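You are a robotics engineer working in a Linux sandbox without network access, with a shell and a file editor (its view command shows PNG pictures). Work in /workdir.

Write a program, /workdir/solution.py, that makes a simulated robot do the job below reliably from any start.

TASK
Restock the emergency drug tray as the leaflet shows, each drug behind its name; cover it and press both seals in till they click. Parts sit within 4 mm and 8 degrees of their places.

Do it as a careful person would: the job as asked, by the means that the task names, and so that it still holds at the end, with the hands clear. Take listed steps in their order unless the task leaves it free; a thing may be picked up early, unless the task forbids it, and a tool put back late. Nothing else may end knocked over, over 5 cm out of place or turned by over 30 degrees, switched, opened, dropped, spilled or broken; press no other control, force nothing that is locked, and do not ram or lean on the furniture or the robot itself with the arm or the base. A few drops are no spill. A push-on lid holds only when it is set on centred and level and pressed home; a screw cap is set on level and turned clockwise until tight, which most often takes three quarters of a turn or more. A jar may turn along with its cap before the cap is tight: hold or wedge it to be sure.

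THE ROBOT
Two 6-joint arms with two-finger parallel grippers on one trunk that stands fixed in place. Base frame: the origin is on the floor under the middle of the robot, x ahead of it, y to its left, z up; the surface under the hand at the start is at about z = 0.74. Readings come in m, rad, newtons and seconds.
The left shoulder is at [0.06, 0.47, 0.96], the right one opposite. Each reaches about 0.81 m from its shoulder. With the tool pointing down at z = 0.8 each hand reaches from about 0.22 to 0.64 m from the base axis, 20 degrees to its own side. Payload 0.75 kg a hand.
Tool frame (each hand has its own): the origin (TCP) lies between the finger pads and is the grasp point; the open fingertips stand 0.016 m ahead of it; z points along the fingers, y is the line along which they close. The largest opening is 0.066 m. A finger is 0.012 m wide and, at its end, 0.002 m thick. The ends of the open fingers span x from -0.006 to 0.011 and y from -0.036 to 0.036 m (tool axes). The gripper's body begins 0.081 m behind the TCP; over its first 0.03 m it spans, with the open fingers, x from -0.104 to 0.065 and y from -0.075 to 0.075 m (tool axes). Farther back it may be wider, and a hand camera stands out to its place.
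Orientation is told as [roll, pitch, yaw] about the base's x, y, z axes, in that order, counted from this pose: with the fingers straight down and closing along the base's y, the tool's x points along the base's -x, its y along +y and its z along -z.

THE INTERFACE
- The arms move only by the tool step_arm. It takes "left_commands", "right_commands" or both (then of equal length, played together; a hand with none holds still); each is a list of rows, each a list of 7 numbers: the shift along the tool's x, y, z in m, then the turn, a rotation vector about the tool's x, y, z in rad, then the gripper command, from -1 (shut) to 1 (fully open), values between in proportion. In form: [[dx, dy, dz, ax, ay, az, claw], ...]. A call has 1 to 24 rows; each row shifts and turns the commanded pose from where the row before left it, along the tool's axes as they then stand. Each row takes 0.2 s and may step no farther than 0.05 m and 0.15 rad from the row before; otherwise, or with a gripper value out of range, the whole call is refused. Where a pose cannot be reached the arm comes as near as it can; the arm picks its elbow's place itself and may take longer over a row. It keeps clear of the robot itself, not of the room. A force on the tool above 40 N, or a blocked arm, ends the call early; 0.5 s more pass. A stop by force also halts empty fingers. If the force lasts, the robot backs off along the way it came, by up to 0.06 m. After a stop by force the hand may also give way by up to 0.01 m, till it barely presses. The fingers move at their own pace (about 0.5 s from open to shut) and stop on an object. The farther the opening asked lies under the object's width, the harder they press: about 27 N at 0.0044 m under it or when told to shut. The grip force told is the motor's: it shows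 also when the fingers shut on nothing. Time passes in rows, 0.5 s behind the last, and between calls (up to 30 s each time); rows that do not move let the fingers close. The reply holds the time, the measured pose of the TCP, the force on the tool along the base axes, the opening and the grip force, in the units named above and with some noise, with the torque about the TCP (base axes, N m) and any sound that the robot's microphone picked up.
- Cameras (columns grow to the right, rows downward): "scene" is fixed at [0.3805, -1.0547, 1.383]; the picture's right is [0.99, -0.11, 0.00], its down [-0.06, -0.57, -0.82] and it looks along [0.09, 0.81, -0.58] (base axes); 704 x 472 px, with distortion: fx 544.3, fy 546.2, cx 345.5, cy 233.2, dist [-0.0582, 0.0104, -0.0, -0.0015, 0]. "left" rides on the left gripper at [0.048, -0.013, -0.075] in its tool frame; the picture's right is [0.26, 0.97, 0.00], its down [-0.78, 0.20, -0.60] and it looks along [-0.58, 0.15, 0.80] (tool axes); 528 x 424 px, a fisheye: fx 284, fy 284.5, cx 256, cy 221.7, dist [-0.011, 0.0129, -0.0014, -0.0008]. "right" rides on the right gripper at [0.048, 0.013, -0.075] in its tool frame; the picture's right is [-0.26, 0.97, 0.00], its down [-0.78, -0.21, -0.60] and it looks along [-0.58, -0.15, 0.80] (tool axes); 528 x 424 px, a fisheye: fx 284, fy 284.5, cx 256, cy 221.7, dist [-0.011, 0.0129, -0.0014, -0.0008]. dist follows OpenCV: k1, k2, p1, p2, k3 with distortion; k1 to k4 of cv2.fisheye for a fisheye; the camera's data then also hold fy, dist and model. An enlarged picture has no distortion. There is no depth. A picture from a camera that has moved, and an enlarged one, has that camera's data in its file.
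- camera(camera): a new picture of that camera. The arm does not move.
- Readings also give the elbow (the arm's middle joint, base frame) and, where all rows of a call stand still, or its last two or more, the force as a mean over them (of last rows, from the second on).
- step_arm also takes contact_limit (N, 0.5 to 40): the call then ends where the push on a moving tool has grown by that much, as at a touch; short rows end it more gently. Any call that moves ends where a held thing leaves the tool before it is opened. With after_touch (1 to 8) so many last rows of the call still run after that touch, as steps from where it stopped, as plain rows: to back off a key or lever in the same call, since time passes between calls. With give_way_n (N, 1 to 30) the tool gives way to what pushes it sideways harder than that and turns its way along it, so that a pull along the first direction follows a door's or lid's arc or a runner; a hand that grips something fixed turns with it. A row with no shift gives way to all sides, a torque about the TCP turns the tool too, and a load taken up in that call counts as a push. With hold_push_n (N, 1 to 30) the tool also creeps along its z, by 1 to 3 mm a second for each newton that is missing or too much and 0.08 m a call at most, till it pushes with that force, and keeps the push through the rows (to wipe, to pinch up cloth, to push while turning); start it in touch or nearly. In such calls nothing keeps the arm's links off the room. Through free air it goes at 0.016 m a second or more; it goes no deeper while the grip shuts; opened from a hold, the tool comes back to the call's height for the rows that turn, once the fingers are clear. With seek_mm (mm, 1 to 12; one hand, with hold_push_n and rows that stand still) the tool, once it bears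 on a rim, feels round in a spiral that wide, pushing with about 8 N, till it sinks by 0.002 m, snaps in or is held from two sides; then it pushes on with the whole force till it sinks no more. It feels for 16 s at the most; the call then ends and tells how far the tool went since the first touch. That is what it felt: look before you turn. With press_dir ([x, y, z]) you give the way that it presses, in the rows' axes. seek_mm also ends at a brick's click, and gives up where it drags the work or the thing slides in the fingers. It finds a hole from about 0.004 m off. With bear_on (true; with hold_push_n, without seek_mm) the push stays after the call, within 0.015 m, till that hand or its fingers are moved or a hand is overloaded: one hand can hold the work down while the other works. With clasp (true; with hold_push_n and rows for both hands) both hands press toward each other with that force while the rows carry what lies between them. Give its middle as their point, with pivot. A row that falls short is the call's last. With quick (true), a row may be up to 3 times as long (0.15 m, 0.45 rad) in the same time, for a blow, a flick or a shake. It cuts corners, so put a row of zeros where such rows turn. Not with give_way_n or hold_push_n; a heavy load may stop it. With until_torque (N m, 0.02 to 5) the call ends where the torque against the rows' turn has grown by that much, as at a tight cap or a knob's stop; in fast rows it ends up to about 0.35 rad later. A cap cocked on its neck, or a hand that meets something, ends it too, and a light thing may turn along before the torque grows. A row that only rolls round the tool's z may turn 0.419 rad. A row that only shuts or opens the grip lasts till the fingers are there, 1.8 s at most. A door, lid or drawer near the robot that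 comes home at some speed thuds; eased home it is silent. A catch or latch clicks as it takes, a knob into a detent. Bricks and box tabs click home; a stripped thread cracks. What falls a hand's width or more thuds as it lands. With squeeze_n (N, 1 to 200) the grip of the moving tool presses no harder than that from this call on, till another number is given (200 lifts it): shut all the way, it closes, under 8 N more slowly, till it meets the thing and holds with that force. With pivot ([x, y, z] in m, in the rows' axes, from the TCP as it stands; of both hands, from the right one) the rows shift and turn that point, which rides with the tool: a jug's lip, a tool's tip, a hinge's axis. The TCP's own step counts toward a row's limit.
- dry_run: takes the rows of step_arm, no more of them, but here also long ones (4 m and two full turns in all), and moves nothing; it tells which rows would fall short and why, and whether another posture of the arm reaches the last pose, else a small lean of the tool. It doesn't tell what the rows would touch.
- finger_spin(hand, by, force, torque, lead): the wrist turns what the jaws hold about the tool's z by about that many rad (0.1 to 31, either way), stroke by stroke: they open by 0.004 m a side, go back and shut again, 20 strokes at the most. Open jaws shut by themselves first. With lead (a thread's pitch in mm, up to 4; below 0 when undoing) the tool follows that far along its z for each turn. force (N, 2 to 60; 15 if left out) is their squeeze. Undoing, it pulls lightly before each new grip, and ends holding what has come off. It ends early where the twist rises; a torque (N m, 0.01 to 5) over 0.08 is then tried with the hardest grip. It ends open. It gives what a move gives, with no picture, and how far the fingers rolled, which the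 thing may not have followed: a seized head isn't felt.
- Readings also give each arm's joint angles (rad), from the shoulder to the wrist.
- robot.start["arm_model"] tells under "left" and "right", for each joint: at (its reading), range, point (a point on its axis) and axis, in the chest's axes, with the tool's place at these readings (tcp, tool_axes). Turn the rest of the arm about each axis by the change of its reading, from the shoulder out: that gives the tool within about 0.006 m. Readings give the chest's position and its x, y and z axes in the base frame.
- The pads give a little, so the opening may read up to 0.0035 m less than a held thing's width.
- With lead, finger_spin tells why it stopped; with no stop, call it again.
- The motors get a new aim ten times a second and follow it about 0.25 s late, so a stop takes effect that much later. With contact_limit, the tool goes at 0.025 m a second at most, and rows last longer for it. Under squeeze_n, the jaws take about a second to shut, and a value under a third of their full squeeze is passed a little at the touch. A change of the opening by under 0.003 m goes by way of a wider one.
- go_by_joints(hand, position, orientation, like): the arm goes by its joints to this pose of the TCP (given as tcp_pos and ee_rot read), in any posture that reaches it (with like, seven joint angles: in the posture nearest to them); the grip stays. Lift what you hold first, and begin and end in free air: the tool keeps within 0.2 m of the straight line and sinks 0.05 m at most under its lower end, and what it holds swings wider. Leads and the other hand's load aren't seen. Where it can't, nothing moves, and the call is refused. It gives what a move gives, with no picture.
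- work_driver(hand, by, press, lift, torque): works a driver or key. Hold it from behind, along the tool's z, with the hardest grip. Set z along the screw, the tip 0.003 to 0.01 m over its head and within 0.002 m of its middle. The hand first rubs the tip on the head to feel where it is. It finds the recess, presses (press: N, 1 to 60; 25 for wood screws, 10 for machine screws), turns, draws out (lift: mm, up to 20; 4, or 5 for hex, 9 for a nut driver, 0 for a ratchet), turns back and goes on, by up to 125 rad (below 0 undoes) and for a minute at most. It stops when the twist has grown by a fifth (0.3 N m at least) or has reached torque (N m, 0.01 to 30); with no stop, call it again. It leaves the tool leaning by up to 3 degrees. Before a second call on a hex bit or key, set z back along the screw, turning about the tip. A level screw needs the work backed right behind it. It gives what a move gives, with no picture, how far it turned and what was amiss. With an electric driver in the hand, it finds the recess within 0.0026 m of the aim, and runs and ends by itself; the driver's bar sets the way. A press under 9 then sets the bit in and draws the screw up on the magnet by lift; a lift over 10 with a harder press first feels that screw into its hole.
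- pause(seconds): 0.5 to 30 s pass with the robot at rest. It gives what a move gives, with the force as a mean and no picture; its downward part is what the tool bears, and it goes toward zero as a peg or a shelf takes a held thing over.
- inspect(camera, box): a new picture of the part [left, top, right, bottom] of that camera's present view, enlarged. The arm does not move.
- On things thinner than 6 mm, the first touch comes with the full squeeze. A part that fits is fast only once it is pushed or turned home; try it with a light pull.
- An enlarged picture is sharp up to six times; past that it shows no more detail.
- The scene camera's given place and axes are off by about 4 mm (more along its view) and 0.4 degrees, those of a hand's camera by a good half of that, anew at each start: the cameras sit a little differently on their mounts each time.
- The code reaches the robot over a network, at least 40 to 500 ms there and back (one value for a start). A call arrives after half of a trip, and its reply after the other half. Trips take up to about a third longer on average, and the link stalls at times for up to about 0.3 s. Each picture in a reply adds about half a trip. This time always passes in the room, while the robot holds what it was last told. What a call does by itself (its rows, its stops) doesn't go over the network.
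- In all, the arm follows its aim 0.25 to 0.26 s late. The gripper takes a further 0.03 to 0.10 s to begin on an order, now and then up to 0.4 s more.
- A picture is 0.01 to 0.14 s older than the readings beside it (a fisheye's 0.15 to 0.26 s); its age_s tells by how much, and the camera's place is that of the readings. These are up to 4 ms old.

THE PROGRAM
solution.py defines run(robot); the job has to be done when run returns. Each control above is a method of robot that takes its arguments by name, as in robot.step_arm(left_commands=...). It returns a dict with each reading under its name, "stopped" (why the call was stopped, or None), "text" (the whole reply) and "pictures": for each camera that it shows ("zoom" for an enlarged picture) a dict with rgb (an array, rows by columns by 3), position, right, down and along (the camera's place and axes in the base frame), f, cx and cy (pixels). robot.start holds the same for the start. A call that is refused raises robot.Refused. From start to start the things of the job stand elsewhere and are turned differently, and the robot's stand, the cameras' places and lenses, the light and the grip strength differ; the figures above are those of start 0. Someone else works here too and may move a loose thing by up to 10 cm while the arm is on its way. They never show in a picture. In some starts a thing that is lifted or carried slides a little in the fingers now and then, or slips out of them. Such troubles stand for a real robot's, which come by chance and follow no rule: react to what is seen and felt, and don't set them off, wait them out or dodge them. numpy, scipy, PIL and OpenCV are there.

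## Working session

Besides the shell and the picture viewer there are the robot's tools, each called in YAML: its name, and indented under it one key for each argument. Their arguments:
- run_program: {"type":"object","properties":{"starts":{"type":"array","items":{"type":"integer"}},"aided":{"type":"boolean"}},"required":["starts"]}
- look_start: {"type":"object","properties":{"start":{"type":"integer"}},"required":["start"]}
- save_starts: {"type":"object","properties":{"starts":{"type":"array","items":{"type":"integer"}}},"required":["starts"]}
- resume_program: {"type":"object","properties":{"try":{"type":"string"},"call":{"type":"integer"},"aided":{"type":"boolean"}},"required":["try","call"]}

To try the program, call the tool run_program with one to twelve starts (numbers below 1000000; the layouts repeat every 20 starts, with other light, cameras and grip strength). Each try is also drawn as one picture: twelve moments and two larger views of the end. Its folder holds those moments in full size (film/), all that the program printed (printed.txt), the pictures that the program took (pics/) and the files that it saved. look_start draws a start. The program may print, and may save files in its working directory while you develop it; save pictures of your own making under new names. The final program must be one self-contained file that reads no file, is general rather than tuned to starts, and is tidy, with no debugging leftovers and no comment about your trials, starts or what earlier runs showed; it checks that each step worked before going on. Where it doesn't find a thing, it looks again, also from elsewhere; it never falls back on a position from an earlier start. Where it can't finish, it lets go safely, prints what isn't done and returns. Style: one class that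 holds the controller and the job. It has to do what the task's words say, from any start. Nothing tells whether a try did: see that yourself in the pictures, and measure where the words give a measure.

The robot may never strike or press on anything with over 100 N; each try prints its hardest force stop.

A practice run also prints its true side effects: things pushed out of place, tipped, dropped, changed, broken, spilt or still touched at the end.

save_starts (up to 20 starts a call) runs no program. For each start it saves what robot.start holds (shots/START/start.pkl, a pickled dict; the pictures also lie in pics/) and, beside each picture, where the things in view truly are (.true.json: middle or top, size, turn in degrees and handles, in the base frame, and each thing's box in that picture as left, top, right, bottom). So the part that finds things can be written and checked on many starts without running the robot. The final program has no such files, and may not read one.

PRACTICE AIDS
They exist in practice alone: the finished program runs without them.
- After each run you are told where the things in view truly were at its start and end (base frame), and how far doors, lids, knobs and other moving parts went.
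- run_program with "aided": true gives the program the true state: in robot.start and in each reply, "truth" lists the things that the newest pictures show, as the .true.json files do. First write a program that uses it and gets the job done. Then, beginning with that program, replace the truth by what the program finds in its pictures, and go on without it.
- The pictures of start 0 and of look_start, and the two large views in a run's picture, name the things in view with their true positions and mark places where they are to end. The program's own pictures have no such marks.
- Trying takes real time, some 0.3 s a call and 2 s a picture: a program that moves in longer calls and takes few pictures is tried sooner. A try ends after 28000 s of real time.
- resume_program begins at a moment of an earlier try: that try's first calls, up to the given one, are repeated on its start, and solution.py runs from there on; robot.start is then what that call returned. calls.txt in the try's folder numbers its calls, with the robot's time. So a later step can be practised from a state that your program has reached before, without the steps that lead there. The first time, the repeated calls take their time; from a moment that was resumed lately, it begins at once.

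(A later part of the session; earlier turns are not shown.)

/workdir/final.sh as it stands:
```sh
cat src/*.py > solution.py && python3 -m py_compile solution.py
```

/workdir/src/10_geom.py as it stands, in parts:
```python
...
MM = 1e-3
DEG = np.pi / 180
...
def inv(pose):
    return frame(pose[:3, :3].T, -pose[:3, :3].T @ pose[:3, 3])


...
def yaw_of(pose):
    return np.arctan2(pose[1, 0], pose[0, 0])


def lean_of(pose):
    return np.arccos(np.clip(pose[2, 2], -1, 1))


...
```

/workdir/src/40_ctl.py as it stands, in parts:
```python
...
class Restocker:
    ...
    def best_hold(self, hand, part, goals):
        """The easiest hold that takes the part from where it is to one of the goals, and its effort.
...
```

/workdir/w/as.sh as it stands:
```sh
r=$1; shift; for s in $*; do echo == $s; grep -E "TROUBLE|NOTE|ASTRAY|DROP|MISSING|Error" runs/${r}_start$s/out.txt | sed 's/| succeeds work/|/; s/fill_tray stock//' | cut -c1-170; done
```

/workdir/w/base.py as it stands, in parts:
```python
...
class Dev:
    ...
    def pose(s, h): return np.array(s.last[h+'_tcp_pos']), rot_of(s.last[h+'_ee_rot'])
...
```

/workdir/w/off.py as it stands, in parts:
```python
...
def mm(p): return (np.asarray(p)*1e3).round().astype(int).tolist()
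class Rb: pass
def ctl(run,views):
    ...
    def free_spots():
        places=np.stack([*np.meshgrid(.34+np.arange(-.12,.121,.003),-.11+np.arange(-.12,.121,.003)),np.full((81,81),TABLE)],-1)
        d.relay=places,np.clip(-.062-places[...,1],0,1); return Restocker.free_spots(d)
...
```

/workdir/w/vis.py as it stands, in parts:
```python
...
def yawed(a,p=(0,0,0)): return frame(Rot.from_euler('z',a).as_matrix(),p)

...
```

run_program:
  starts: [85,90,94]
  aided: true

```text
start 85: the program ran to its end; ended at 809 s after 520 calls; force stops 0; side effects: none; picture: runs/033_start85/film.png
truly, at the start (base frame, m): emergency drug tray middle [0.447, -0.264, 0.757], turned -76.0 degrees; adrenaline vial middle [0.383, -0.026, 0.772], turned -115.0 degrees; adrenaline vial middle [0.328, 0.028, 0.772], turned -78.0 degrees; adrenaline vial middle [0.438, 0.082, 0.772], turned -91.0 degrees; atropine vial middle [0.383, 0.136, 0.772], turned -104.0 degrees; atropine vial middle [0.438, -0.026, 0.772], turned -67.0 degrees; atropine vial middle [0.328, 0.136, 0.772], turned -80.0 degrees; naloxone vial middle [0.383, 0.082, 0.772], turned -93.0 degrees; naloxone vial middle [0.438, 0.028, 0.772], turned -106.0 degrees; amiodarone vial middle [0.328, -0.026, 0.772], turned -69.0 degrees; amiodarone vial middle [0.438, 0.136, 0.772], turned -82.0 degrees; lidocaine vial middle [0.328, 0.082, 0.772], turned -95.0 degrees; lidocaine vial middle [0.383, 0.028, 0.772], turned -108.0 degrees; glucose vial middle [0.503, 0.127, 0.782], turned -98.0 degrees; calcium carton middle [0.573, 0.125, 0.779], turned -85.0 degrees; glucose vial middle [0.503, 0.052, 0.782], turned -78.0 degrees
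truly, at the end (base frame, m): emergency drug tray middle [0.447, -0.264, 0.757], turned -76.0 degrees; adrenaline vial middle [0.367, -0.177, 0.78], turned -102.0 degrees; adrenaline vial middle [0.377, -0.218, 0.78], turned -55.0 degrees; adrenaline vial middle [0.388, -0.259, 0.78], turned -57.0 degrees; atropine vial middle [0.418, -0.38, 0.78], turned -91.0 degrees; atropine vial middle [0.398, -0.299, 0.78], turned -43.0 degrees; atropine vial middle [0.408, -0.34, 0.78], turned -67.0 degrees; naloxone vial middle [0.428, -0.205, 0.78], turned -79.0 degrees; naloxone vial middle [0.417, -0.165, 0.78], turned -111.0 degrees; amiodarone vial middle [0.438, -0.246, 0.78], turned -55.0 degrees; amiodarone vial middle [0.449, -0.286, 0.78], turned -49.0 degrees; lidocaine vial middle [0.459, -0.327, 0.78], turned -81.0 degrees; lidocaine vial middle [0.47, -0.367, 0.78], turned -95.0 degrees; glucose vial middle [0.494, -0.218, 0.79], turned -84.0 degrees; calcium carton middle [0.51, -0.283, 0.787], turned -76.0 degrees; glucose vial middle [0.478, -0.157, 0.79], turned -64.0 degrees
The tray is stocked, covered and sealed.

start 90: the program ran to its end; ended at 1128 s after 619 calls; force stops 0; side effects: none; picture: runs/033_start90/film.png
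truly, at the start (base frame, m): emergency drug tray middle [0.487, -0.281, 0.757], turned -88.0 degrees; adrenaline vial middle [0.383, -0.026, 0.772], turned -115.0 degrees; adrenaline vial middle [0.328, 0.028, 0.772], turned -78.0 degrees; adrenaline vial middle [0.438, 0.082, 0.772], turned -91.0 degrees; atropine vial middle [0.383, 0.136, 0.772], turned -104.0 degrees; atropine vial middle [0.438, -0.026, 0.772], turned -67.0 degrees; atropine vial middle [0.328, 0.136, 0.772], turned -80.0 degrees; naloxone vial middle [0.383, 0.082, 0.772], turned -93.0 degrees; naloxone vial middle [0.438, 0.028, 0.772], turned -106.0 degrees; amiodarone vial middle [0.328, -0.026, 0.772], turned -69.0 degrees; amiodarone vial middle [0.438, 0.136, 0.772], turned -82.0 degrees; lidocaine vial middle [0.328, 0.082, 0.772], turned -95.0 degrees; lidocaine vial middle [0.383, 0.028, 0.772], turned -108.0 degrees; glucose vial middle [0.503, 0.127, 0.782], turned -98.0 degrees; calcium carton middle [0.573, 0.125, 0.779], turned -85.0 degrees; glucose vial middle [0.503, 0.052, 0.782], turned -78.0 degrees
truly, at the end (base frame, m): emergency drug tray middle [0.487, -0.281, 0.757], turned -88.0 degrees; adrenaline vial middle [0.429, -0.178, 0.78], turned -113.0 degrees; adrenaline vial middle [0.429, -0.22, 0.78], turned -67.0 degrees; adrenaline vial middle [0.432, -0.262, 0.78], turned -70.0 degrees; atropine vial middle [0.435, -0.388, 0.78], turned -103.0 degrees; atropine vial middle [0.432, -0.303, 0.78], turned -55.0 degrees; atropine vial middle [0.433, -0.345, 0.78], turned -68.0 degrees; naloxone vial middle [0.481, -0.219, 0.78], turned -92.0 degrees; naloxone vial middle [0.481, -0.176, 0.78], turned -104.0 degrees; amiodarone vial middle [0.483, -0.26, 0.78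], turned -68.0 degrees; amiodarone vial middle [0.484, -0.303, 0.78], turned -72.0 degrees; lidocaine vial middle [0.485, -0.344, 0.78], turned -93.0 degrees; lidocaine vial middle [0.486, -0.386, 0.78], turned -96.0 degrees; glucose vial middle [0.543, -0.246, 0.79], turned -96.0 degrees; calcium carton middle [0.545, -0.313, 0.787], turned -89.0 degrees; glucose vial middle [0.541, -0.182, 0.79], turned -76.0 degrees
Trouble: the seal does not go into its place
The tray is stocked, covered and sealed.

start 94: the program ran to its end; ended at 908 s after 513 calls; force stops 0; side effects: none; picture: runs/033_start94/film.png
truly, at the start (base frame, m): emergency drug tray middle [0.503, -0.275, 0.757], turned -90.0 degrees; adrenaline vial middle [0.383, -0.026, 0.772], turned -115.0 degrees; adrenaline vial middle [0.328, 0.028, 0.772], turned -78.0 degrees; adrenaline vial middle [0.438, 0.082, 0.772], turned -91.0 degrees; atropine vial middle [0.383, 0.136, 0.772], turned -104.0 degrees; atropine vial middle [0.438, -0.026, 0.772], turned -67.0 degrees; atropine vial middle [0.328, 0.136, 0.772], turned -80.0 degrees; naloxone vial middle [0.383, 0.082, 0.772], turned -93.0 degrees; naloxone vial middle [0.438, 0.028, 0.772], turned -106.0 degrees; amiodarone vial middle [0.328, -0.026, 0.772], turned -69.0 degrees; amiodarone vial middle [0.438, 0.136, 0.772], turned -82.0 degrees; lidocaine vial middle [0.328, 0.082, 0.772], turned -95.0 degrees; lidocaine vial middle [0.383, 0.028, 0.772], turned -108.0 degrees; glucose vial middle [0.503, 0.127, 0.782], turned -98.0 degrees; calcium carton middle [0.573, 0.125, 0.779], turned -85.0 degrees; glucose vial middle [0.503, 0.052, 0.782], turned -78.0 degrees
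truly, at the end (base frame, m): emergency drug tray middle [0.503, -0.275, 0.757], turned -90.0 degrees; adrenaline vial middle [0.448, -0.171, 0.78], turned -114.0 degrees; adrenaline vial middle [0.448, -0.213, 0.78], turned -67.0 degrees; adrenaline vial middle [0.447, -0.255, 0.78], turned -74.0 degrees; atropine vial middle [0.448, -0.381, 0.78], turned -102.0 degrees; atropine vial middle [0.447, -0.297, 0.78], turned -55.0 degrees; atropine vial middle [0.447, -0.339, 0.78], turned -68.0 degrees; naloxone vial middle [0.499, -0.171, 0.78], turned -107.0 degrees; naloxone vial middle [0.499, -0.213, 0.78], turned -106.0 degrees; amiodarone vial middle [0.499, -0.255, 0.78], turned -60.0 degrees; amiodarone vial middle [0.499, -0.297, 0.78], turned -73.0 degrees; lidocaine vial middle [0.499, -0.339, 0.78], turned -94.0 degrees; lidocaine vial middle [0.499, -0.381, 0.78], turned -107.0 degrees; glucose vial middle [0.56, -0.242, 0.79], turned -99.0 degrees; calcium carton middle [0.559, -0.309, 0.787], turned -91.0 degrees; glucose vial middle [0.56, -0.178, 0.79], turned -78.0 degrees
The tray is stocked, covered and sealed.
```

```bash
cd /workdir; sh final.sh; cmp solution.py w/final_032.py && echo restored; sh w/as.sh 033 85 90 94; echo; grep -E "survey|seize|TROUBLE" runs/033_start90/out.txt | head -12 | cut -c1-420; echo; grep -E "survey|seize|TROUBLE" runs/033_start85/out.txt | head -6 | cut -c1-420
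```

```text
restored
== 85
[485 t753 v83] NOTE None ['heard: snap']
[516 t803 v88] NOTE None ['heard: snap']
== 90
[538 t972 v90] TROUBLE the seal does not go into its place | work put_seal insert
[580 t1056 v96] NOTE None ['heard: snap']
[615 t1120 v101] NOTE None ['heard: snap']
== 94
[479 t847 v79] NOTE None ['heard: snap']
[509 t900 v84] NOTE None ['heard: snap']

[ 22 t36 v11] survey gluc[506, 55, 745] gluc[506, 131, 745] magn[576, 55, 746] nalo[386, 85, 746] nalo[442, 29, 740] amio[441, 139, 748] amio[332, -25, 744] lido[332, 84, 743] lido[387, 30, 744] adre[332, 30, 745] adre[387, -23, 745] adre[441, 86, 747] atro[387, 139, 744] atro[332, 139, 742] atro[441, -22, 746] seal[505, -21, 768] seal[573, -21, 767] calc[576, 129, 746]
[ 32 t59 v12] seize right glucose [506.4  56.5 746. ] tilt 0.6 head 0.87 gap 40.5 moved [-0.8  0.2 -1.7]
[ 55 t100 v16] seize left glucose [505.4 129.1 745.2] tilt 0.3 head -0.52 gap 41.1 moved [ 0.1  0.2 -0.3]
[ 71 t131 v18] seize right glucose [302.2 -92.9 741. ] tilt 0.3 head 0.87 gap 40.5 moved [-0.   0.  -0.7]
[ 94 t173 v21] seize left calcium [574.8 127.9 746.3] tilt 0.38 head 0.08 gap 37.0 moved [ 0.7  0.8 -0.4]
[110 t204 v23] seize right calcium [301.8 -89.1 741.2] tilt 0.23 head -0.36 gap 36.7 moved [ 0.5 -0.6 -0.7]
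[132 t244 v26] seize left magnesium [574.6  54.1 746.4] tilt 0.59 head -0.06 gap 36.7 moved [ 0.4 -1.8  0.3]
[148 t275 v28] seize right magnesium [306.  -89.8 741. ] tilt 0.23 head -0.16 gap 36.9 moved [ 0.3  0.  -0.4]
[168 t311 v31] seize right naloxone [440.7  31.5 747.1] tilt 0.45 head 0.16 gap 22.8 moved [ 0.   0.7 -0.4]
[191 t352 v34] seize right naloxone [385.3  85.3 746.9] tilt 0.38 head 0.87 gap 22.6 moved [-0.4 -0.8 -1.5]
[211 t386 v37] seize right amiodarone [330.1 -23.3 746.6] tilt 0.3 head 0.87 gap 22.3 moved [ 0.  -0.1 -0.6]
[235 t429 v40] seize left amiodarone [440.  138.5 746. ] tilt 0.3 head -0.52 gap 22.4 moved [ 0.1  0.1 -0.3]

[ 22 t30 v11] survey gluc[502, 52, 745] gluc[503, 128, 744] magn[572, 52, 746] nalo[384, 81, 741] nalo[438, 28, 744] amio[327, -26, 746] amio[437, 137, 746] lido[328, 81, 739] lido[382, 28, 744] adre[327, 28, 745] adre[383, -27, 744] adre[437, 83, 746] atro[382, 136, 746] atro[327, 137, 744] atro[437, -24, 747] seal[569, -24, 768] seal[500, -24, 768] calc[571, 125, 747]
[ 30 t46 v12] seize right glucose [501.6  53.6 746.7] tilt 0.52 head 0.87 gap 40.5 moved [ 0.6  0.2 -0.6]
[ 55 t86 v16] seize left glucose [501.9 128.2 746.2] tilt 0.3 head -0.52 gap 41.0 moved [-0.1 -0.1 -0.3]
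[ 71 t115 v18] seize right glucose [303.3 -86.6 740.2] tilt 0.3 head 0.87 gap 40.1 moved [ 0.7 -0.2 -0.7]
[ 91 t145 v21] seize left calcium [571.5 125.5 747.1] tilt 0.37 head 0.09 gap 37.0 moved [ 0.   0.2 -0.4]
[108 t175 v23] seize right calcium [304.2 -88.4 740.4] tilt 0.23 head -0.35 gap 36.7 moved [ 0.2 -0.3 -0.4]
```

```bash
cd /workdir; awk '/cover sits/{p=1} p' runs/033_start90/out.txt | cut -c1-200 | head -95
```

```text
[461 t834 v74] cover sits True [ 1.3  0.3 59.5]
[464 t839 v75] survey seal[508, -25, 767] seal[577, -25, 767]
[471 t855 v76]   home [-0.8  5.8  4.4] [-1.2  2.  -0.8] [-0.   0.6  0.3]
[472 t856 v76]   glide [ 0.3  0.3 -1.2] F [0.2, 0.6, 2.0]
[473 t858 v76] seize right seal [506.1 -22.8 771.3] tilt 0.45 head 0.7 gap 14.5 moved [-0.  -0.1 -0.6]
[477 t866 v77]   load 1 51 0.94 [-0.6  0.9 -1.2] [-1.2  0.  -0. ]
[477 t866 v77]   tray 199 0.72 [-1.2  2.2  0.7] [ 0.  -0.   0.2]
[479 t870 v78]   load 1 52 0.98 [-0.1 -0.  -0. ] [-0.1  0.1  0. ]
[479 t870 v78]   tray 85 0.7 [-0.4 -1.8 -0.3] [-0.   0.  -0.1]
[481 t874 v78]   home [-1.3  4.4  0.4] [-0.1 -0.   0. ]
[482 t876 v78]   glide [ 1.5 -0.3  4.2] F [0.8, 2.5, 6.1]
[485 t880 v79]   load 1 50 0.94 [-0.   0.1 -0. ] [ 0.2 -0.3 -0. ]
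[485 t880 v79]   tray 192 0.72 [0.2 1.  0.5] [0. 0. 0.]
[487 t883 v80]   load 1 52 0.98 [-0.1  0.  -0.1] [-0.2  0.  -0. ]
[487 t883 v80]   tray 73 0.65 [-0.3 -0.8 -0.1] [-0.  0. -0.]
[490 t890 v80]   home [-1.4  1.8  0.2] [1.4 1.5 1.4] [0.5 0.3 0.3]
[491 t891 v80]   glide [1.3 0.6 9.3] F [0.0, 1.6, 9.2]
[494 t895 v81]   load 1 53 0.95 [-0.2  0.4 -0.3] [-0.5 -0.5 -0. ]
[494 t895 v81]   tray 204 0.73 [0.2 0.5 0.3] [0.  0.1 0. ]
[496 t898 v82]   load 1 52 1.0 [ 0.2 -0.5  0.3] [0.5 0.5 0. ]
[496 t898 v82]   tray 85 0.74 [ 0.  -0.8  0. ] [-0.  -0.  -0.1]
[501 t909 v82]   home [-1.8  2.  -0. ] [ 1.5 -0.1  1.3] [-0.7 -0.3 -2. ] [-3.1 -3.  -2.4] [2.3 2.7 2.6]
[502 t910 v82]   glide [3.5 2.6 9.2] F [0.5, 3.1, 9.8]
[505 t914 v83]   load 1 51 0.93 [ 0.2 -0.1  0.2] [ 0.2 -0.3  0. ]
[505 t914 v83]   tray 205 0.73 [0.3 0.9 0.2] [-0.  0.  0.]
[507 t918 v84]   load 1 52 1.0 [-0.1  0.1 -0.1] [-0.2  0.2 -0. ]
[507 t918 v84]   tray 92 0.67 [-0.5 -0.9 -0.1] [ 0.  -0.  -0.1]
[512 t928 v84]   home [-0.9 -2.  -2.9] [3.2 3.  3.8] [-0.8  0.5 -0.2] [-1.  -1.2 -2.4] [ 0.7 -0.7  1.7]
[513 t930 v84]   glide [ 1.8 -1.   8.2] F [-1.6, 0.3, 8.1]
[516 t934 v85]   load 1 52 0.98 [ 0.1 -0.1  0.2] [ 0.3 -0.1  0. ]
[516 t934 v85]   tray 204 0.73 [0.2 1.  0.5] [0.  0.  0.1]
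[518 t937 v86]   load 1 52 1.0 [-0.1  0.1 -0.2] [-0.3  0.2 -0. ]
[518 t937 v86]   tray 75 0.65 [-0.2 -0.9 -0.5] [-0.1  0.1 -0.1]
[520 t942 v86]   home [ 0.1  0.8 -1.9] [-0.7  0.1 -0.1]
[521 t943 v86]   glide [1.6 0.2 8.6] F [1.7, 1.4, 7.1]
[524 t947 v87]   load 1 52 0.95 [ 0.  -0.   0.1] [ 0.1 -0.2  0. ]
[524 t947 v87]   tray 196 0.72 [0.4 0.7 0.3] [0. 0. 0.]
[526 t950 v88]   load 1 52 0.98 [-0.1 -0.  -0.1] [-0.   0.2  0. ]
[526 t950 v88]   tray 84 0.67 [-0.4 -1.1 -0.4] [-0.  0. -0.]
[530 t960 v88]   home [-2.6 -0.5  1. ] [ 2.3  0.3 -1. ] [-0.1  1.2  1.2] [-0.   0.1 -0.7]
[531 t961 v88]   glide [1.9 0.7 9.7] F [-2.3, -0.3, 9.4]
[534 t964 v89]   load 1 51 0.96 [0.1 0.  0.1] [ 0.2 -0.2 -0. ]
[534 t964 v89]   tray 204 0.72 [0.3 0.8 0. ] [-0.  0.  0.]
[536 t968 v90]   load 1 52 0.98 [-0.2  0.1 -0.2] [-0.3  0.1 -0. ]
[536 t968 v90]   tray 79 0.66 [-0.2 -0.5  0. ] [ 0.  0. -0.]
[537 t971 v90]   home [ 0.  -0.2 -1.2]
[538 t972 v90]   glide [0.3 0.2 4.3] F [-0.5, 1.5, 6.7]
[538 t972 v90] TROUBLE the seal does not go into its place | work put_seal insert
[543 t982 v91]   load 1 49 0.88 [ 0.4 -0.7  0.6] [0.9 0.1 0. ]
[548 t994 v91]   home [-0.3 -0.6  0.9] [ 0.5 -1.5 -0.6] [-1.  -1.5 -1.5] [1.  1.  1.1] [-0.3  0.1 -1.3]
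[549 t995 v91]   glide [ 0.9 -0.4  0.5] F [0.7, 0.8, 3.2]
[554 t1005 v92] survey seal[509, -27, 767] seal[577, -26, 767]
[559 t1017 v93]   home [-0.4  0.6  0.1]
[560 t1018 v93]   glide [-0.5  0.8  0.9] F [0.5, 2.2, 2.0]
[561 t1020 v93] seize right seal [506.7 -23.7 771.1] tilt 0.38 head 0.7 gap 14.5 moved [-0.1 -0.3 -0.6]
[565 t1028 v94]   load 1 53 1.0 [-0.2  0.4 -0.5] [-0.4  0.  -0. ]
[565 t1028 v94]   tray 196 0.73 [0.2 1.3 0.8] [ 0.  -0.   0.1]
[567 t1031 v95]   load 1 51 0.98 [ 0.3 -0.5  0.5] [0.4 0.4 0. ]
[567 t1031 v95]   tray 122 0.73 [-0.  -1.3 -0.4] [-0.   0.1 -0.1]
[568 t1034 v95]   home [0.2 0.6 0.3]
[569 t1035 v95]   glide [-1.  -0.8 -0.9] F [-2.6, -4.0, 1.8]
[569 t1035 v95] inserted seal head -1.19
[570 t1036 v95]   glide [ 0.2 -0.1  1.9] F [1.6, 1.6, 2.4]
[575 t1046 v96]   tray 105 0.96 [ 0.7  0.2 -0.2] [-0.   0.1 -0. ]
[575 t1046 v96] seal -1 right 44 0.76 [-152.9    0.8    6.9]
[578 t1053 v96]   home [-1.1  1.2  1.1] [-0.5  0.7 -0.2]
[579 t1054 v96]   glide [ 0.5 -0.   0.3] F [0.8, 1.8, 2.8]
[580 t1056 v96] NOTE None ['heard: snap']
[580 t1056 v96]   bear 12 moved [-0.8 -1.2 -4.5] at [-149.8   -0.4   26.8] F [3.3, 3.3, 16.3]
[583 t1060 v97]   tray 108 0.96 [-0.2  0.1 -0.1] [-0.   0.1  0. ]
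[583 t1060 v97] seal -1 right 46 0.79 [-154.     1.8    4. ]
[589 t1072 v98]   home [-1.3  0.9 -1. ] [-0.4 -1.4 -0.2] [-1.3  0.6  1.6]
[590 t1074 v98]   glide [ 0.2 -0.9  3.2] F [1.8, 2.4, 2.7]
[591 t1075 v98] seize right seal [575.6 -23.4 770.9] tilt 0.53 head 0.69 gap 14.3 moved [ 0.3  0.2 -0.6]
[595 t1083 v99]   load 1 62 1.0 [ 0.   0.2 -0.1] [-0.2 -0.5  0. ]
[595 t1083 v99]   tray 159 0.47 [ 0.8 -0.3 -0. ] [-0.  -0.1 -0.1]
[597 t1086 v100]   load 1 50 0.93 [-0.1  0.1 -0.1] [-0.2 -0.1  0. ]
[597 t1086 v100]   tray 121 0.86 [-0.1 -0.2  0.5] [0.  0.1 0.1]
[600 t1093 v100]   home [-5.7  0.1 -2.3] [-0.9 -0.2 -0.6] [-0.2 -0.9  0.8]
[601 t1094 v100]   glide [-0.6  0.7  0.5] F [-0.3, 1.4, 3.2]
[601 t1094 v100] inserted seal head 1.6
[602 t1095 v100]   glide [-0.3  0.7  0.9] F [1.9, 0.4, 3.1]
[608 t1107 v101]   tray 105 0.93 [-0.1  0.1 -0.1] [-0.2 -0.  -0.1]
[608 t1107 v101] seal 1 right 57 0.98 [151.9   0.    5.3]
[613 t1117 v101]   home [-3.   0.6  0.2] [-1.9  0.8 -0.4] [0.8 1.5 0.1] [ 0.2 -0.3 -0.5]
[614 t1119 v101]   glide [-0.4 -0.8 -0.1] F [0.5, -0.3, 2.2]
[615 t1120 v101] NOTE None ['heard: snap']
[615 t1120 v101]   bear 12 moved [-1.6 -0.6 -4.7] at [152.3  -2.   26.2] F [3.9, 0.6, 16.0]
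[618 t1124 v102]   tray 90 0.93 [-0.2 -0.  -0.1] [-0.2 -0.  -0. ]
[618 t1124 v102] seal 1 right 54 0.95 [152.1  -0.1   5.2]
[619 t1128 v102] real 1850 cpu 28
```

```bash
cd /workdir; head -3 runs/032_start90/calls.txt; awk 'NR>=85 && NR<=215 {printf "%s:%s%s ", $1, int($2), ($4=="step_arm"?"":"("$4")")}' runs/032_start90/calls.txt; echo; python3 - <<'EOF'
import cv2
im = cv2.imread('runs/032_start90/film.png')[:400]
cv2.imwrite('w/a.png', cv2.resize(im, None, fx=1.5, fy=1.5, interpolation=cv2.INTER_CUBIC))
EOF
```

```text
1 3.1 s step_arm
2 6.1 s step_arm
3 6.5 s inspect
85:168 86:170 87:171 88:173 89:174 90:178 91:181 92:181(inspect) 93:183 94:185 95:187 96:189 97:191 98:193 99:195 100:198 101:200 102:201(inspect) 103:202 104:204 105:205 106:209 107:213 108:213(inspect) 109:215 110:217 111:219 112:221 113:223 114:224 115:226 116:229 117:230(inspect) 118:232 119:233(inspect) 120:235 121:237 122:239 123:241 124:243 125:244 126:246 127:247 128:249 129:251 130:251(inspect) 131:255 132:257 133:257(inspect) 134:261 135:261(inspect) 136:265 137:265(inspect) 138:267 139:269 140:272 141:274 142:276 143:278 144:280 145:281 146:283 147:286 148:289 149:289(inspect) 150:291 151:292 152:294 153:297 154:301 155:301(inspect) 156:303 157:305 158:307 159:309 160:310 161:312 162:314 163:317 164:317(inspect) 165:320 166:321(inspect) 167:323 168:325 169:327 170:329 171:331 172:332 173:334 174:335 175:337 176:343 177:343(inspect) 178:346 179:348 180:350 181:352 182:354 183:355 184:357 185:359 186:361 187:362(inspect) 188:364 189:365(inspect) 190:367 191:369 192:371 193:373 194:375 195:376 196:378 197:379 198:381 199:385 200:386(inspect) 201:388 202:390 203:391 204:393 205:394 206:396 207:400 208:400(inspect) 209:403 210:403(inspect) 211:406 212:408 213:410 214:411 215:412 
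```

View /workdir/w/a.png

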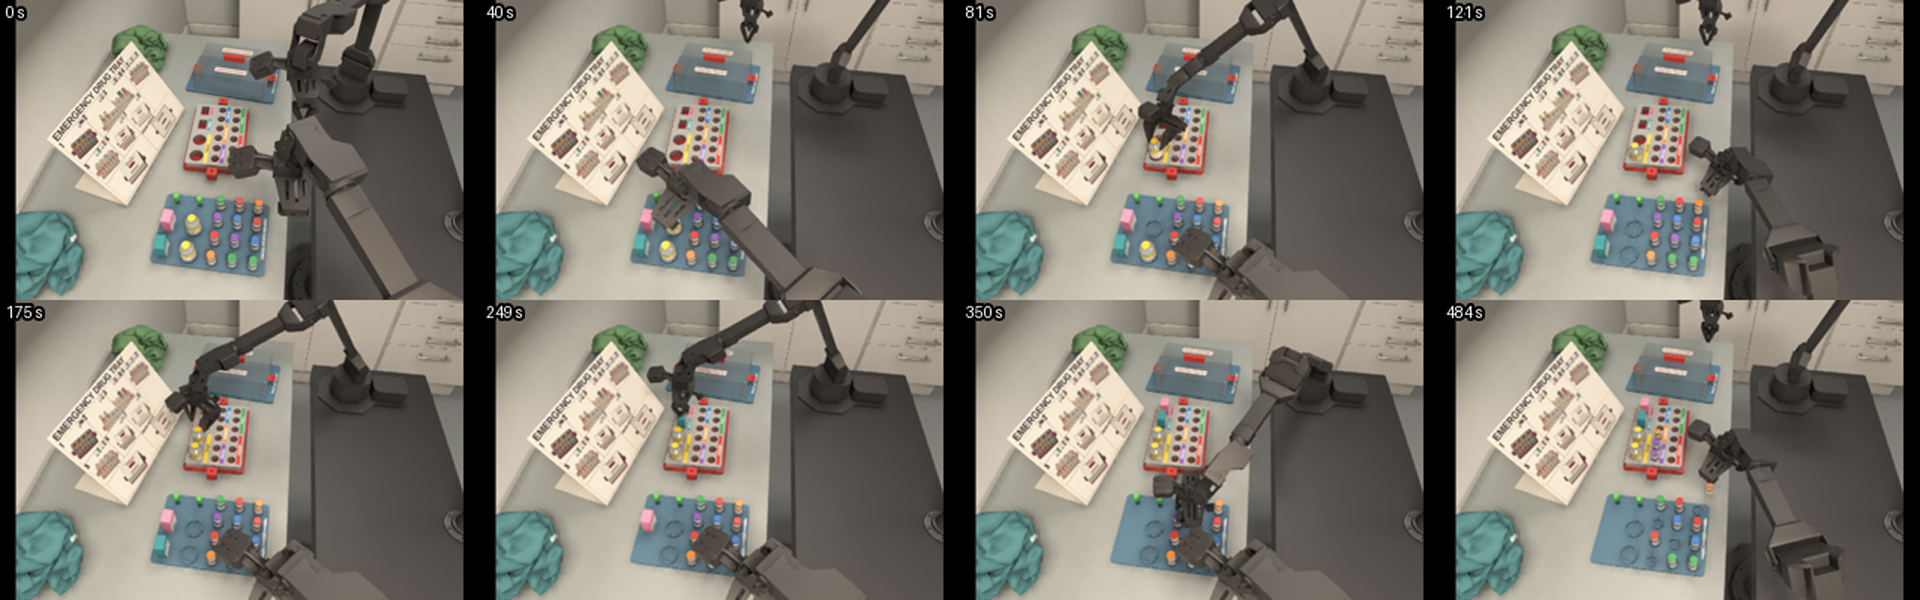

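```bash
cd /workdir; grep -h "seize left magnesium \[5" runs/0{19,27,28,30,33}_*/out.txt | sed 's/.*tilt \([-0-9.]*\) .*/\1/' | awk '{printf "%.1f\n",$1}' | sort | uniq -c; cat > w/t33.py <<'EOF'
exec(open('w/off.py').read())
d,V=ctl('033_start90',[22,23,24])
print({k:mm(h.chain.points[1]) for k,h in d.hands.items()})
base=[Record(name=n,pose=q,astray=False) for n,q in V[-1].loose]
m=[p for p in base if p.name=='magnesium'][0]; print(mm(m.pose[:3,3]), yaw_of(m.pose)/DEG)
p0=m.pose.copy(); d.loose=base
for dx in (-4,0,4,8,12):
    row=[]
    for da in (-12,-8,-4,0,4,8,12):
        m.pose=yawed(yaw_of(p0)+da*DEG,p0[:3,3]+[dx*MM,-dx*MM/2,0]); sp=d.free_spots()
        c,hold=d.best_hold(d.left,m,sp)
        row.append('  --  ' if hold is None else f'{np.pi-lean_of(m.pose@inv(hold)):.2f}  ')
    print(f'{dx:3d}',*row)
EOF
timeout 500 python3 w/t33.py
```

```text
     22 0.5
     16 0.6
{'left': [60, 470, 960], 'right': [60, -470, 960]}
[575, 54, 746] -93.9496635411529
 -4 0.53   0.53   0.53   0.52   0.52   0.52   0.60  
  0 0.53   0.53   0.53   0.60   0.52   0.60   0.60  
  4 0.53   0.53   0.60   0.60   0.60   0.60   0.67  
  8 0.53   0.60   0.60   0.60   0.60   0.67   0.67  
 12 0.60   0.60   0.60   0.60   0.60   0.67     --  
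```

```bash
cd /workdir; cmp solution.py runs/032_start83/solution.py && echo "final file in place"
```

```text
final file in place
```

run_program:
  starts: [95,96,97,98,99,100,101,102]

```text
start 95: the program ran to its end; ended at 973 s after 585 calls; force stops 0; side effects: none; picture: runs/034_start95/film.png
truly, at the start (base frame, m): emergency drug tray middle [0.442, -0.251, 0.757], turned -90.0 degrees; adrenaline vial middle [0.383, -0.026, 0.772], turned -115.0 degrees; adrenaline vial middle [0.328, 0.028, 0.772], turned -78.0 degrees; adrenaline vial middle [0.438, 0.082, 0.772], turned -91.0 degrees; atropine vial middle [0.383, 0.136, 0.772], turned -104.0 degrees; atropine vial middle [0.438, -0.026, 0.772], turned -67.0 degrees; atropine vial middle [0.328, 0.136, 0.772], turned -80.0 degrees; naloxone vial middle [0.383, 0.082, 0.772], turned -93.0 degrees; naloxone vial middle [0.438, 0.028, 0.772], turned -106.0 degrees; amiodarone vial middle [0.328, -0.026, 0.772], turned -69.0 degrees; amiodarone vial middle [0.438, 0.136, 0.772], turned -82.0 degrees; lidocaine vial middle [0.328, 0.082, 0.772], turned -95.0 degrees; lidocaine vial middle [0.383, 0.028, 0.772], turned -108.0 degrees; glucose vial middle [0.503, 0.127, 0.782], turned -98.0 degrees; calcium carton middle [0.573, 0.125, 0.779], turned -85.0 degrees; glucose vial middle [0.503, 0.052, 0.782], turned -78.0 degrees
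truly, at the end (base frame, m): emergency drug tray middle [0.442, -0.251, 0.757], turned -90.0 degrees; adrenaline vial middle [0.386, -0.145, 0.78], turned -110.0 degrees; adrenaline vial middle [0.386, -0.188, 0.78], turned -67.0 degrees; adrenaline vial middle [0.387, -0.23, 0.78], turned -60.0 degrees; atropine vial middle [0.386, -0.356, 0.78], turned 20.0 degrees; atropine vial middle [0.387, -0.272, 0.78], turned -56.0 degrees; atropine vial middle [0.387, -0.314, 0.78], turned -69.0 degrees; naloxone vial middle [0.438, -0.189, 0.78], turned -102.0 degrees; naloxone vial middle [0.438, -0.146, 0.78], turned -115.0 degrees; amiodarone vial middle [0.437, -0.23, 0.78], turned -68.0 degrees; amiodarone vial middle [0.439, -0.272, 0.78], turned -75.0 degrees; lidocaine vial middle [0.439, -0.314, 0.78], turned -94.0 degrees; lidocaine vial middle [0.438, -0.357, 0.78], turned -108.0 degrees; glucose vial middle [0.498, -0.218, 0.79], turned -97.0 degrees; calcium carton middle [0.499, -0.284, 0.787], turned -90.0 degrees; glucose vial middle [0.498, -0.153, 0.79], turned -65.0 degrees
Trouble: the atropine slipped out of the fingers
The tray is stocked, covered and sealed.

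start 96: the program ran to its end; ended at 866 s after 522 calls; force stops 0; side effects: none; picture: runs/034_start96/film.png
truly, at the start (base frame, m): emergency drug tray middle [0.483, -0.24, 0.757], turned -87.0 degrees; adrenaline vial middle [0.383, -0.026, 0.772], turned -115.0 degrees; adrenaline vial middle [0.328, 0.028, 0.772], turned -78.0 degrees; adrenaline vial middle [0.438, 0.082, 0.772], turned -91.0 degrees; atropine vial middle [0.383, 0.136, 0.772], turned -104.0 degrees; atropine vial middle [0.438, -0.026, 0.772], turned -67.0 degrees; atropine vial middle [0.328, 0.136, 0.772], turned -80.0 degrees; naloxone vial middle [0.383, 0.082, 0.772], turned -93.0 degrees; naloxone vial middle [0.438, 0.028, 0.772], turned -106.0 degrees; amiodarone vial middle [0.328, -0.026, 0.772], turned -69.0 degrees; amiodarone vial middle [0.438, 0.136, 0.772], turned -82.0 degrees; lidocaine vial middle [0.328, 0.082, 0.772], turned -95.0 degrees; lidocaine vial middle [0.383, 0.028, 0.772], turned -108.0 degrees; glucose vial middle [0.503, 0.127, 0.782], turned -98.0 degrees; calcium carton middle [0.573, 0.125, 0.779], turned -85.0 degrees; glucose vial middle [0.503, 0.052, 0.782], turned -78.0 degrees
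truly, at the end (base frame, m): emergency drug tray middle [0.483, -0.24, 0.757], turned -87.0 degrees; adrenaline vial middle [0.422, -0.139, 0.78], turned -112.0 degrees; adrenaline vial middle [0.424, -0.181, 0.78], turned -66.0 degrees; adrenaline vial middle [0.426, -0.222, 0.78], turned -67.0 degrees; atropine vial middle [0.434, -0.347, 0.78], turned -101.0 degrees; atropine vial middle [0.429, -0.265, 0.78], turned -44.0 degrees; atropine vial middle [0.432, -0.305, 0.78], turned -77.0 degrees; naloxone vial middle [0.476, -0.178, 0.78], turned -90.0 degrees; naloxone vial middle [0.474, -0.135, 0.78], turned -123.0 degrees; amiodarone vial middle [0.478, -0.22, 0.78], turned -55.0 degrees; amiodarone vial middle [0.481, -0.262, 0.78], turned -70.0 degrees; lidocaine vial middle [0.483, -0.303, 0.78], turned -91.0 degrees; lidocaine vial middle [0.485, -0.344, 0.78], turned -95.0 degrees; glucose vial middle [0.538, -0.204, 0.79], turned -95.0 degrees; calcium carton middle [0.543, -0.272, 0.787], turned -87.0 degrees; glucose vial middle [0.535, -0.14, 0.79], turned -85.0 degrees
The tray is stocked, covered and sealed.

start 97: the program ran to its end; ended at 793 s after 508 calls; force stops 0; side effects: none; picture: runs/034_start97/film.png
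truly, at the start (base frame, m): emergency drug tray middle [0.502, -0.243, 0.757], turned -95.0 degrees; adrenaline vial middle [0.383, -0.026, 0.772], turned -115.0 degrees; adrenaline vial middle [0.328, 0.028, 0.772], turned -78.0 degrees; adrenaline vial middle [0.438, 0.082, 0.772], turned -91.0 degrees; atropine vial middle [0.383, 0.136, 0.772], turned -104.0 degrees; atropine vial middle [0.438, -0.026, 0.772], turned -67.0 degrees; atropine vial middle [0.328, 0.136, 0.772], turned -80.0 degrees; naloxone vial middle [0.383, 0.082, 0.772], turned -93.0 degrees; naloxone vial middle [0.438, 0.028, 0.772], turned -106.0 degrees; amiodarone vial middle [0.328, -0.026, 0.772], turned -69.0 degrees; amiodarone vial middle [0.438, 0.136, 0.772], turned -82.0 degrees; lidocaine vial middle [0.328, 0.082, 0.772], turned -95.0 degrees; lidocaine vial middle [0.383, 0.028, 0.772], turned -108.0 degrees; glucose vial middle [0.503, 0.127, 0.782], turned -98.0 degrees; calcium carton middle [0.573, 0.125, 0.779], turned -85.0 degrees; glucose vial middle [0.503, 0.052, 0.782], turned -78.0 degrees
truly, at the end (base frame, m): emergency drug tray middle [0.502, -0.243, 0.757], turned -95.0 degrees; adrenaline vial middle [0.455, -0.133, 0.78], turned -121.0 degrees; adrenaline vial middle [0.451, -0.176, 0.78], turned -73.0 degrees; adrenaline vial middle [0.449, -0.217, 0.78], turned -85.0 degrees; atropine vial middle [0.437, -0.342, 0.78], turned -100.0 degrees; atropine vial middle [0.443, -0.259, 0.78], turned -62.0 degrees; atropine vial middle [0.441, -0.301, 0.78], turned -85.0 degrees; naloxone vial middle [0.507, -0.138, 0.78], turned -109.0 degrees; naloxone vial middle [0.504, -0.179, 0.78], turned -81.0 degrees; amiodarone vial middle [0.5, -0.221, 0.78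], turned -64.0 degrees; amiodarone vial middle [0.496, -0.264, 0.78], turned -68.0 degrees; lidocaine vial middle [0.493, -0.305, 0.78], turned -100.0 degrees; lidocaine vial middle [0.489, -0.347, 0.78], turned -103.0 degrees; glucose vial middle [0.561, -0.214, 0.79], turned -103.0 degrees; calcium carton middle [0.556, -0.281, 0.787], turned -95.0 degrees; glucose vial middle [0.566, -0.15, 0.79], turned -93.0 degrees
The tray is stocked, covered and sealed.

start 98: the program ran to its end; ended at 881 s after 507 calls; force stops 0; side effects: none; picture: runs/034_start98/film.png
truly, at the start (base frame, m): emergency drug tray middle [0.48, -0.244, 0.757], turned -91.0 degrees; adrenaline vial middle [0.383, -0.026, 0.772], turned -115.0 degrees; adrenaline vial middle [0.328, 0.028, 0.772], turned -78.0 degrees; adrenaline vial middle [0.438, 0.082, 0.772], turned -91.0 degrees; atropine vial middle [0.383, 0.136, 0.772], turned -104.0 degrees; atropine vial middle [0.438, -0.026, 0.772], turned -67.0 degrees; atropine vial middle [0.328, 0.136, 0.772], turned -80.0 degrees; naloxone vial middle [0.383, 0.082, 0.772], turned -93.0 degrees; naloxone vial middle [0.438, 0.028, 0.772], turned -106.0 degrees; amiodarone vial middle [0.328, -0.026, 0.772], turned -69.0 degrees; amiodarone vial middle [0.438, 0.136, 0.772], turned -82.0 degrees; lidocaine vial middle [0.328, 0.082, 0.772], turned -95.0 degrees; lidocaine vial middle [0.383, 0.028, 0.772], turned -108.0 degrees; glucose vial middle [0.503, 0.127, 0.782], turned -98.0 degrees; calcium carton middle [0.573, 0.125, 0.779], turned -85.0 degrees; glucose vial middle [0.503, 0.052, 0.782], turned -78.0 degrees
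truly, at the end (base frame, m): emergency drug tray middle [0.48, -0.244, 0.757], turned -91.0 degrees; adrenaline vial middle [0.425, -0.138, 0.78], turned -116.0 degrees; adrenaline vial middle [0.424, -0.18, 0.78], turned -69.0 degrees; adrenaline vial middle [0.424, -0.222, 0.78], turned -71.0 degrees; atropine vial middle [0.423, -0.347, 0.78], turned -105.0 degrees; atropine vial middle [0.425, -0.263, 0.78], turned -57.0 degrees; atropine vial middle [0.423, -0.305, 0.78], turned -80.0 degrees; naloxone vial middle [0.476, -0.181, 0.78], turned -93.0 degrees; naloxone vial middle [0.477, -0.138, 0.78], turned -116.0 degrees; amiodarone vial middle [0.476, -0.222, 0.78], turned -69.0 degrees; amiodarone vial middle [0.477, -0.264, 0.78], turned -72.0 degrees; lidocaine vial middle [0.475, -0.306, 0.78], turned -95.0 degrees; lidocaine vial middle [0.475, -0.348, 0.78], turned -99.0 degrees; glucose vial middle [0.537, -0.211, 0.79], turned -98.0 degrees; calcium carton middle [0.537, -0.278, 0.787], turned -90.0 degrees; glucose vial middle [0.538, -0.146, 0.79], turned -78.0 degrees
The tray is stocked, covered and sealed.

start 99: the program ran to its end; ended at 778 s after 496 calls; force stops 0; side effects: none; picture: runs/034_start99/film.png
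truly, at the start (base frame, m): emergency drug tray middle [0.467, -0.269, 0.757], turned -89.0 degrees; adrenaline vial middle [0.383, -0.026, 0.772], turned -115.0 degrees; adrenaline vial middle [0.328, 0.028, 0.772], turned -78.0 degrees; adrenaline vial middle [0.438, 0.082, 0.772], turned -91.0 degrees; atropine vial middle [0.383, 0.136, 0.772], turned -104.0 degrees; atropine vial middle [0.438, -0.026, 0.772], turned -67.0 degrees; atropine vial middle [0.328, 0.136, 0.772], turned -80.0 degrees; naloxone vial middle [0.383, 0.082, 0.772], turned -93.0 degrees; naloxone vial middle [0.438, 0.028, 0.772], turned -106.0 degrees; amiodarone vial middle [0.328, -0.026, 0.772], turned -69.0 degrees; amiodarone vial middle [0.438, 0.136, 0.772], turned -82.0 degrees; lidocaine vial middle [0.328, 0.082, 0.772], turned -95.0 degrees; lidocaine vial middle [0.383, 0.028, 0.772], turned -108.0 degrees; glucose vial middle [0.503, 0.127, 0.782], turned -98.0 degrees; calcium carton middle [0.573, 0.125, 0.779], turned -85.0 degrees; glucose vial middle [0.503, 0.052, 0.782], turned -78.0 degrees
truly, at the end (base frame, m): emergency drug tray middle [0.467, -0.269, 0.757], turned -89.0 degrees; adrenaline vial middle [0.41, -0.207, 0.78], turned -94.0 degrees; adrenaline vial middle [0.409, -0.164, 0.78], turned -77.0 degrees; adrenaline vial middle [0.41, -0.249, 0.78], turned -70.0 degrees; atropine vial middle [0.412, -0.374, 0.78], turned -103.0 degrees; atropine vial middle [0.411, -0.291, 0.78], turned -56.0 degrees; atropine vial middle [0.412, -0.332, 0.78], turned -79.0 degrees; naloxone vial middle [0.461, -0.206, 0.78], turned -121.0 degrees; naloxone vial middle [0.461, -0.164, 0.78], turned -115.0 degrees; amiodarone vial middle [0.462, -0.247, 0.78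], turned -58.0 degrees; amiodarone vial middle [0.463, -0.289, 0.78], turned -79.0 degrees; lidocaine vial middle [0.464, -0.331, 0.78], turned -93.0 degrees; lidocaine vial middle [0.465, -0.374, 0.78], turned -97.0 degrees; glucose vial middle [0.523, -0.234, 0.79], turned -97.0 degrees; calcium carton middle [0.524, -0.302, 0.787], turned -89.0 degrees; glucose vial middle [0.522, -0.169, 0.79], turned -76.0 degrees
The tray is stocked, covered and sealed.

start 100: the program ran to its end; ended at 861 s after 574 calls; force stops 0; side effects: none; picture: runs/034_start100/film.png
truly, at the start (base frame, m): emergency drug tray middle [0.503, -0.254, 0.757], turned -98.0 degrees; adrenaline vial middle [0.383, -0.026, 0.772], turned -115.0 degrees; adrenaline vial middle [0.328, 0.028, 0.772], turned -78.0 degrees; adrenaline vial middle [0.438, 0.082, 0.772], turned -91.0 degrees; atropine vial middle [0.383, 0.136, 0.772], turned -104.0 degrees; atropine vial middle [0.438, -0.026, 0.772], turned -67.0 degrees; atropine vial middle [0.328, 0.136, 0.772], turned -80.0 degrees; naloxone vial middle [0.383, 0.082, 0.772], turned -93.0 degrees; naloxone vial middle [0.438, 0.028, 0.772], turned -106.0 degrees; amiodarone vial middle [0.328, -0.026, 0.772], turned -69.0 degrees; amiodarone vial middle [0.438, 0.136, 0.772], turned -82.0 degrees; lidocaine vial middle [0.328, 0.082, 0.772], turned -95.0 degrees; lidocaine vial middle [0.383, 0.028, 0.772], turned -108.0 degrees; glucose vial middle [0.503, 0.127, 0.782], turned -98.0 degrees; calcium carton middle [0.573, 0.125, 0.779], turned -85.0 degrees; glucose vial middle [0.503, 0.052, 0.782], turned -78.0 degrees
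truly, at the end (base frame, m): emergency drug tray middle [0.503, -0.254, 0.757], turned -98.0 degrees; adrenaline vial middle [0.462, -0.142, 0.78], turned -123.0 degrees; adrenaline vial middle [0.456, -0.183, 0.78], turned -80.0 degrees; adrenaline vial middle [0.45, -0.225, 0.78], turned -82.0 degrees; atropine vial middle [0.433, -0.35, 0.78], turned -102.0 degrees; atropine vial middle [0.445, -0.266, 0.78], turned -64.0 degrees; atropine vial middle [0.439, -0.308, 0.78], turned -83.0 degrees; naloxone vial middle [0.513, -0.149, 0.78], turned -111.0 degrees; naloxone vial middle [0.508, -0.19, 0.78], turned -84.0 degrees; amiodarone vial middle [0.502, -0.231, 0.78], turned -59.0 degrees; amiodarone vial middle [0.496, -0.273, 0.78], turned -80.0 degrees; lidocaine vial middle [0.491, -0.315, 0.78], turned -103.0 degrees; lidocaine vial middle [0.485, -0.357, 0.78], turned -105.0 degrees; glucose vial middle [0.563, -0.227, 0.79], turned -109.0 degrees; calcium carton middle [0.555, -0.294, 0.787], turned -98.0 degrees; glucose vial middle [0.572, -0.164, 0.79], turned -96.0 degrees
Trouble: the seal does not go into its place
The tray is stocked, covered and sealed.

start 101: the program ran to its end; ended at 865 s after 558 calls; force stops 0; side effects: none; picture: runs/034_start101/film.png
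truly, at the start (base frame, m): emergency drug tray middle [0.475, -0.274, 0.757], turned -87.0 degrees; adrenaline vial middle [0.383, -0.026, 0.772], turned -115.0 degrees; adrenaline vial middle [0.328, 0.028, 0.772], turned -78.0 degrees; adrenaline vial middle [0.438, 0.082, 0.772], turned -91.0 degrees; atropine vial middle [0.383, 0.136, 0.772], turned -104.0 degrees; atropine vial middle [0.438, -0.026, 0.772], turned -67.0 degrees; atropine vial middle [0.328, 0.136, 0.772], turned -80.0 degrees; naloxone vial middle [0.383, 0.082, 0.772], turned -93.0 degrees; naloxone vial middle [0.438, 0.028, 0.772], turned -106.0 degrees; amiodarone vial middle [0.328, -0.026, 0.772], turned -69.0 degrees; amiodarone vial middle [0.438, 0.136, 0.772], turned -82.0 degrees; lidocaine vial middle [0.328, 0.082, 0.772], turned -95.0 degrees; lidocaine vial middle [0.383, 0.028, 0.772], turned -108.0 degrees; glucose vial middle [0.503, 0.127, 0.782], turned -98.0 degrees; calcium carton middle [0.573, 0.125, 0.779], turned -85.0 degrees; glucose vial middle [0.503, 0.052, 0.782], turned -78.0 degrees
truly, at the end (base frame, m): emergency drug tray middle [0.475, -0.274, 0.757], turned -87.0 degrees; adrenaline vial middle [0.412, -0.172, 0.78], turned -111.0 degrees; adrenaline vial middle [0.416, -0.214, 0.78], turned -65.0 degrees; adrenaline vial middle [0.418, -0.256, 0.78], turned -77.0 degrees; atropine vial middle [0.425, -0.381, 0.78], turned -100.0 degrees; atropine vial middle [0.421, -0.298, 0.78], turned -53.0 degrees; atropine vial middle [0.423, -0.339, 0.78], turned -76.0 degrees; naloxone vial middle [0.467, -0.21, 0.78], turned -98.0 degrees; naloxone vial middle [0.464, -0.169, 0.78], turned -122.0 degrees; amiodarone vial middle [0.469, -0.254, 0.78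], turned -55.0 degrees; amiodarone vial middle [0.472, -0.295, 0.78], turned -68.0 degrees; lidocaine vial middle [0.475, -0.337, 0.78], turned -91.0 degrees; lidocaine vial middle [0.477, -0.379, 0.78], turned -94.0 degrees; glucose vial middle [0.529, -0.237, 0.79], turned -94.0 degrees; calcium carton middle [0.533, -0.304, 0.787], turned -87.0 degrees; glucose vial middle [0.526, -0.174, 0.79], turned -76.0 degrees
The tray is stocked, covered and sealed.

start 102: the program ran to its end; ended at 863 s after 525 calls; force stops 0; side effects: none; picture: runs/034_start102/film.png
truly, at the start (base frame, m): emergency drug tray middle [0.499, -0.261, 0.757], turned -90.0 degrees; adrenaline vial middle [0.383, -0.026, 0.772], turned -115.0 degrees; adrenaline vial middle [0.328, 0.028, 0.772], turned -78.0 degrees; adrenaline vial middle [0.438, 0.082, 0.772], turned -91.0 degrees; atropine vial middle [0.383, 0.136, 0.772], turned -104.0 degrees; atropine vial middle [0.438, -0.026, 0.772], turned -67.0 degrees; atropine vial middle [0.328, 0.136, 0.772], turned -80.0 degrees; naloxone vial middle [0.383, 0.082, 0.772], turned -93.0 degrees; naloxone vial middle [0.438, 0.028, 0.772], turned -106.0 degrees; amiodarone vial middle [0.328, -0.026, 0.772], turned -69.0 degrees; amiodarone vial middle [0.438, 0.136, 0.772], turned -82.0 degrees; lidocaine vial middle [0.328, 0.082, 0.772], turned -95.0 degrees; lidocaine vial middle [0.383, 0.028, 0.772], turned -108.0 degrees; glucose vial middle [0.503, 0.127, 0.782], turned -98.0 degrees; calcium carton middle [0.573, 0.125, 0.779], turned -85.0 degrees; glucose vial middle [0.503, 0.052, 0.782], turned -78.0 degrees
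truly, at the end (base frame, m): emergency drug tray middle [0.499, -0.261, 0.757], turned -90.0 degrees; adrenaline vial middle [0.443, -0.155, 0.78], turned -114.0 degrees; adrenaline vial middle [0.444, -0.198, 0.78], turned -68.0 degrees; adrenaline vial middle [0.443, -0.24, 0.78], turned -71.0 degrees; atropine vial middle [0.443, -0.365, 0.78], turned -104.0 degrees; atropine vial middle [0.443, -0.281, 0.78], turned -56.0 degrees; atropine vial middle [0.442, -0.324, 0.78], turned -80.0 degrees; naloxone vial middle [0.495, -0.197, 0.78], turned -93.0 degrees; naloxone vial middle [0.495, -0.157, 0.78], turned -126.0 degrees; amiodarone vial middle [0.494, -0.24, 0.78], turned -59.0 degrees; amiodarone vial middle [0.495, -0.282, 0.78], turned -72.0 degrees; lidocaine vial middle [0.494, -0.324, 0.78], turned -95.0 degrees; lidocaine vial middle [0.495, -0.365, 0.78], turned -108.0 degrees; glucose vial middle [0.555, -0.228, 0.79], turned -98.0 degrees; calcium carton middle [0.556, -0.296, 0.787], turned -91.0 degrees; glucose vial middle [0.555, -0.163, 0.79], turned -77.0 degrees
Trouble: the fingers did not close on the seal
Trouble: the seal is no longer where it was
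Trouble: the seal is no longer where it was
Trouble: the seal is no longer where it was
Not done: 1 x press in a seal.
```

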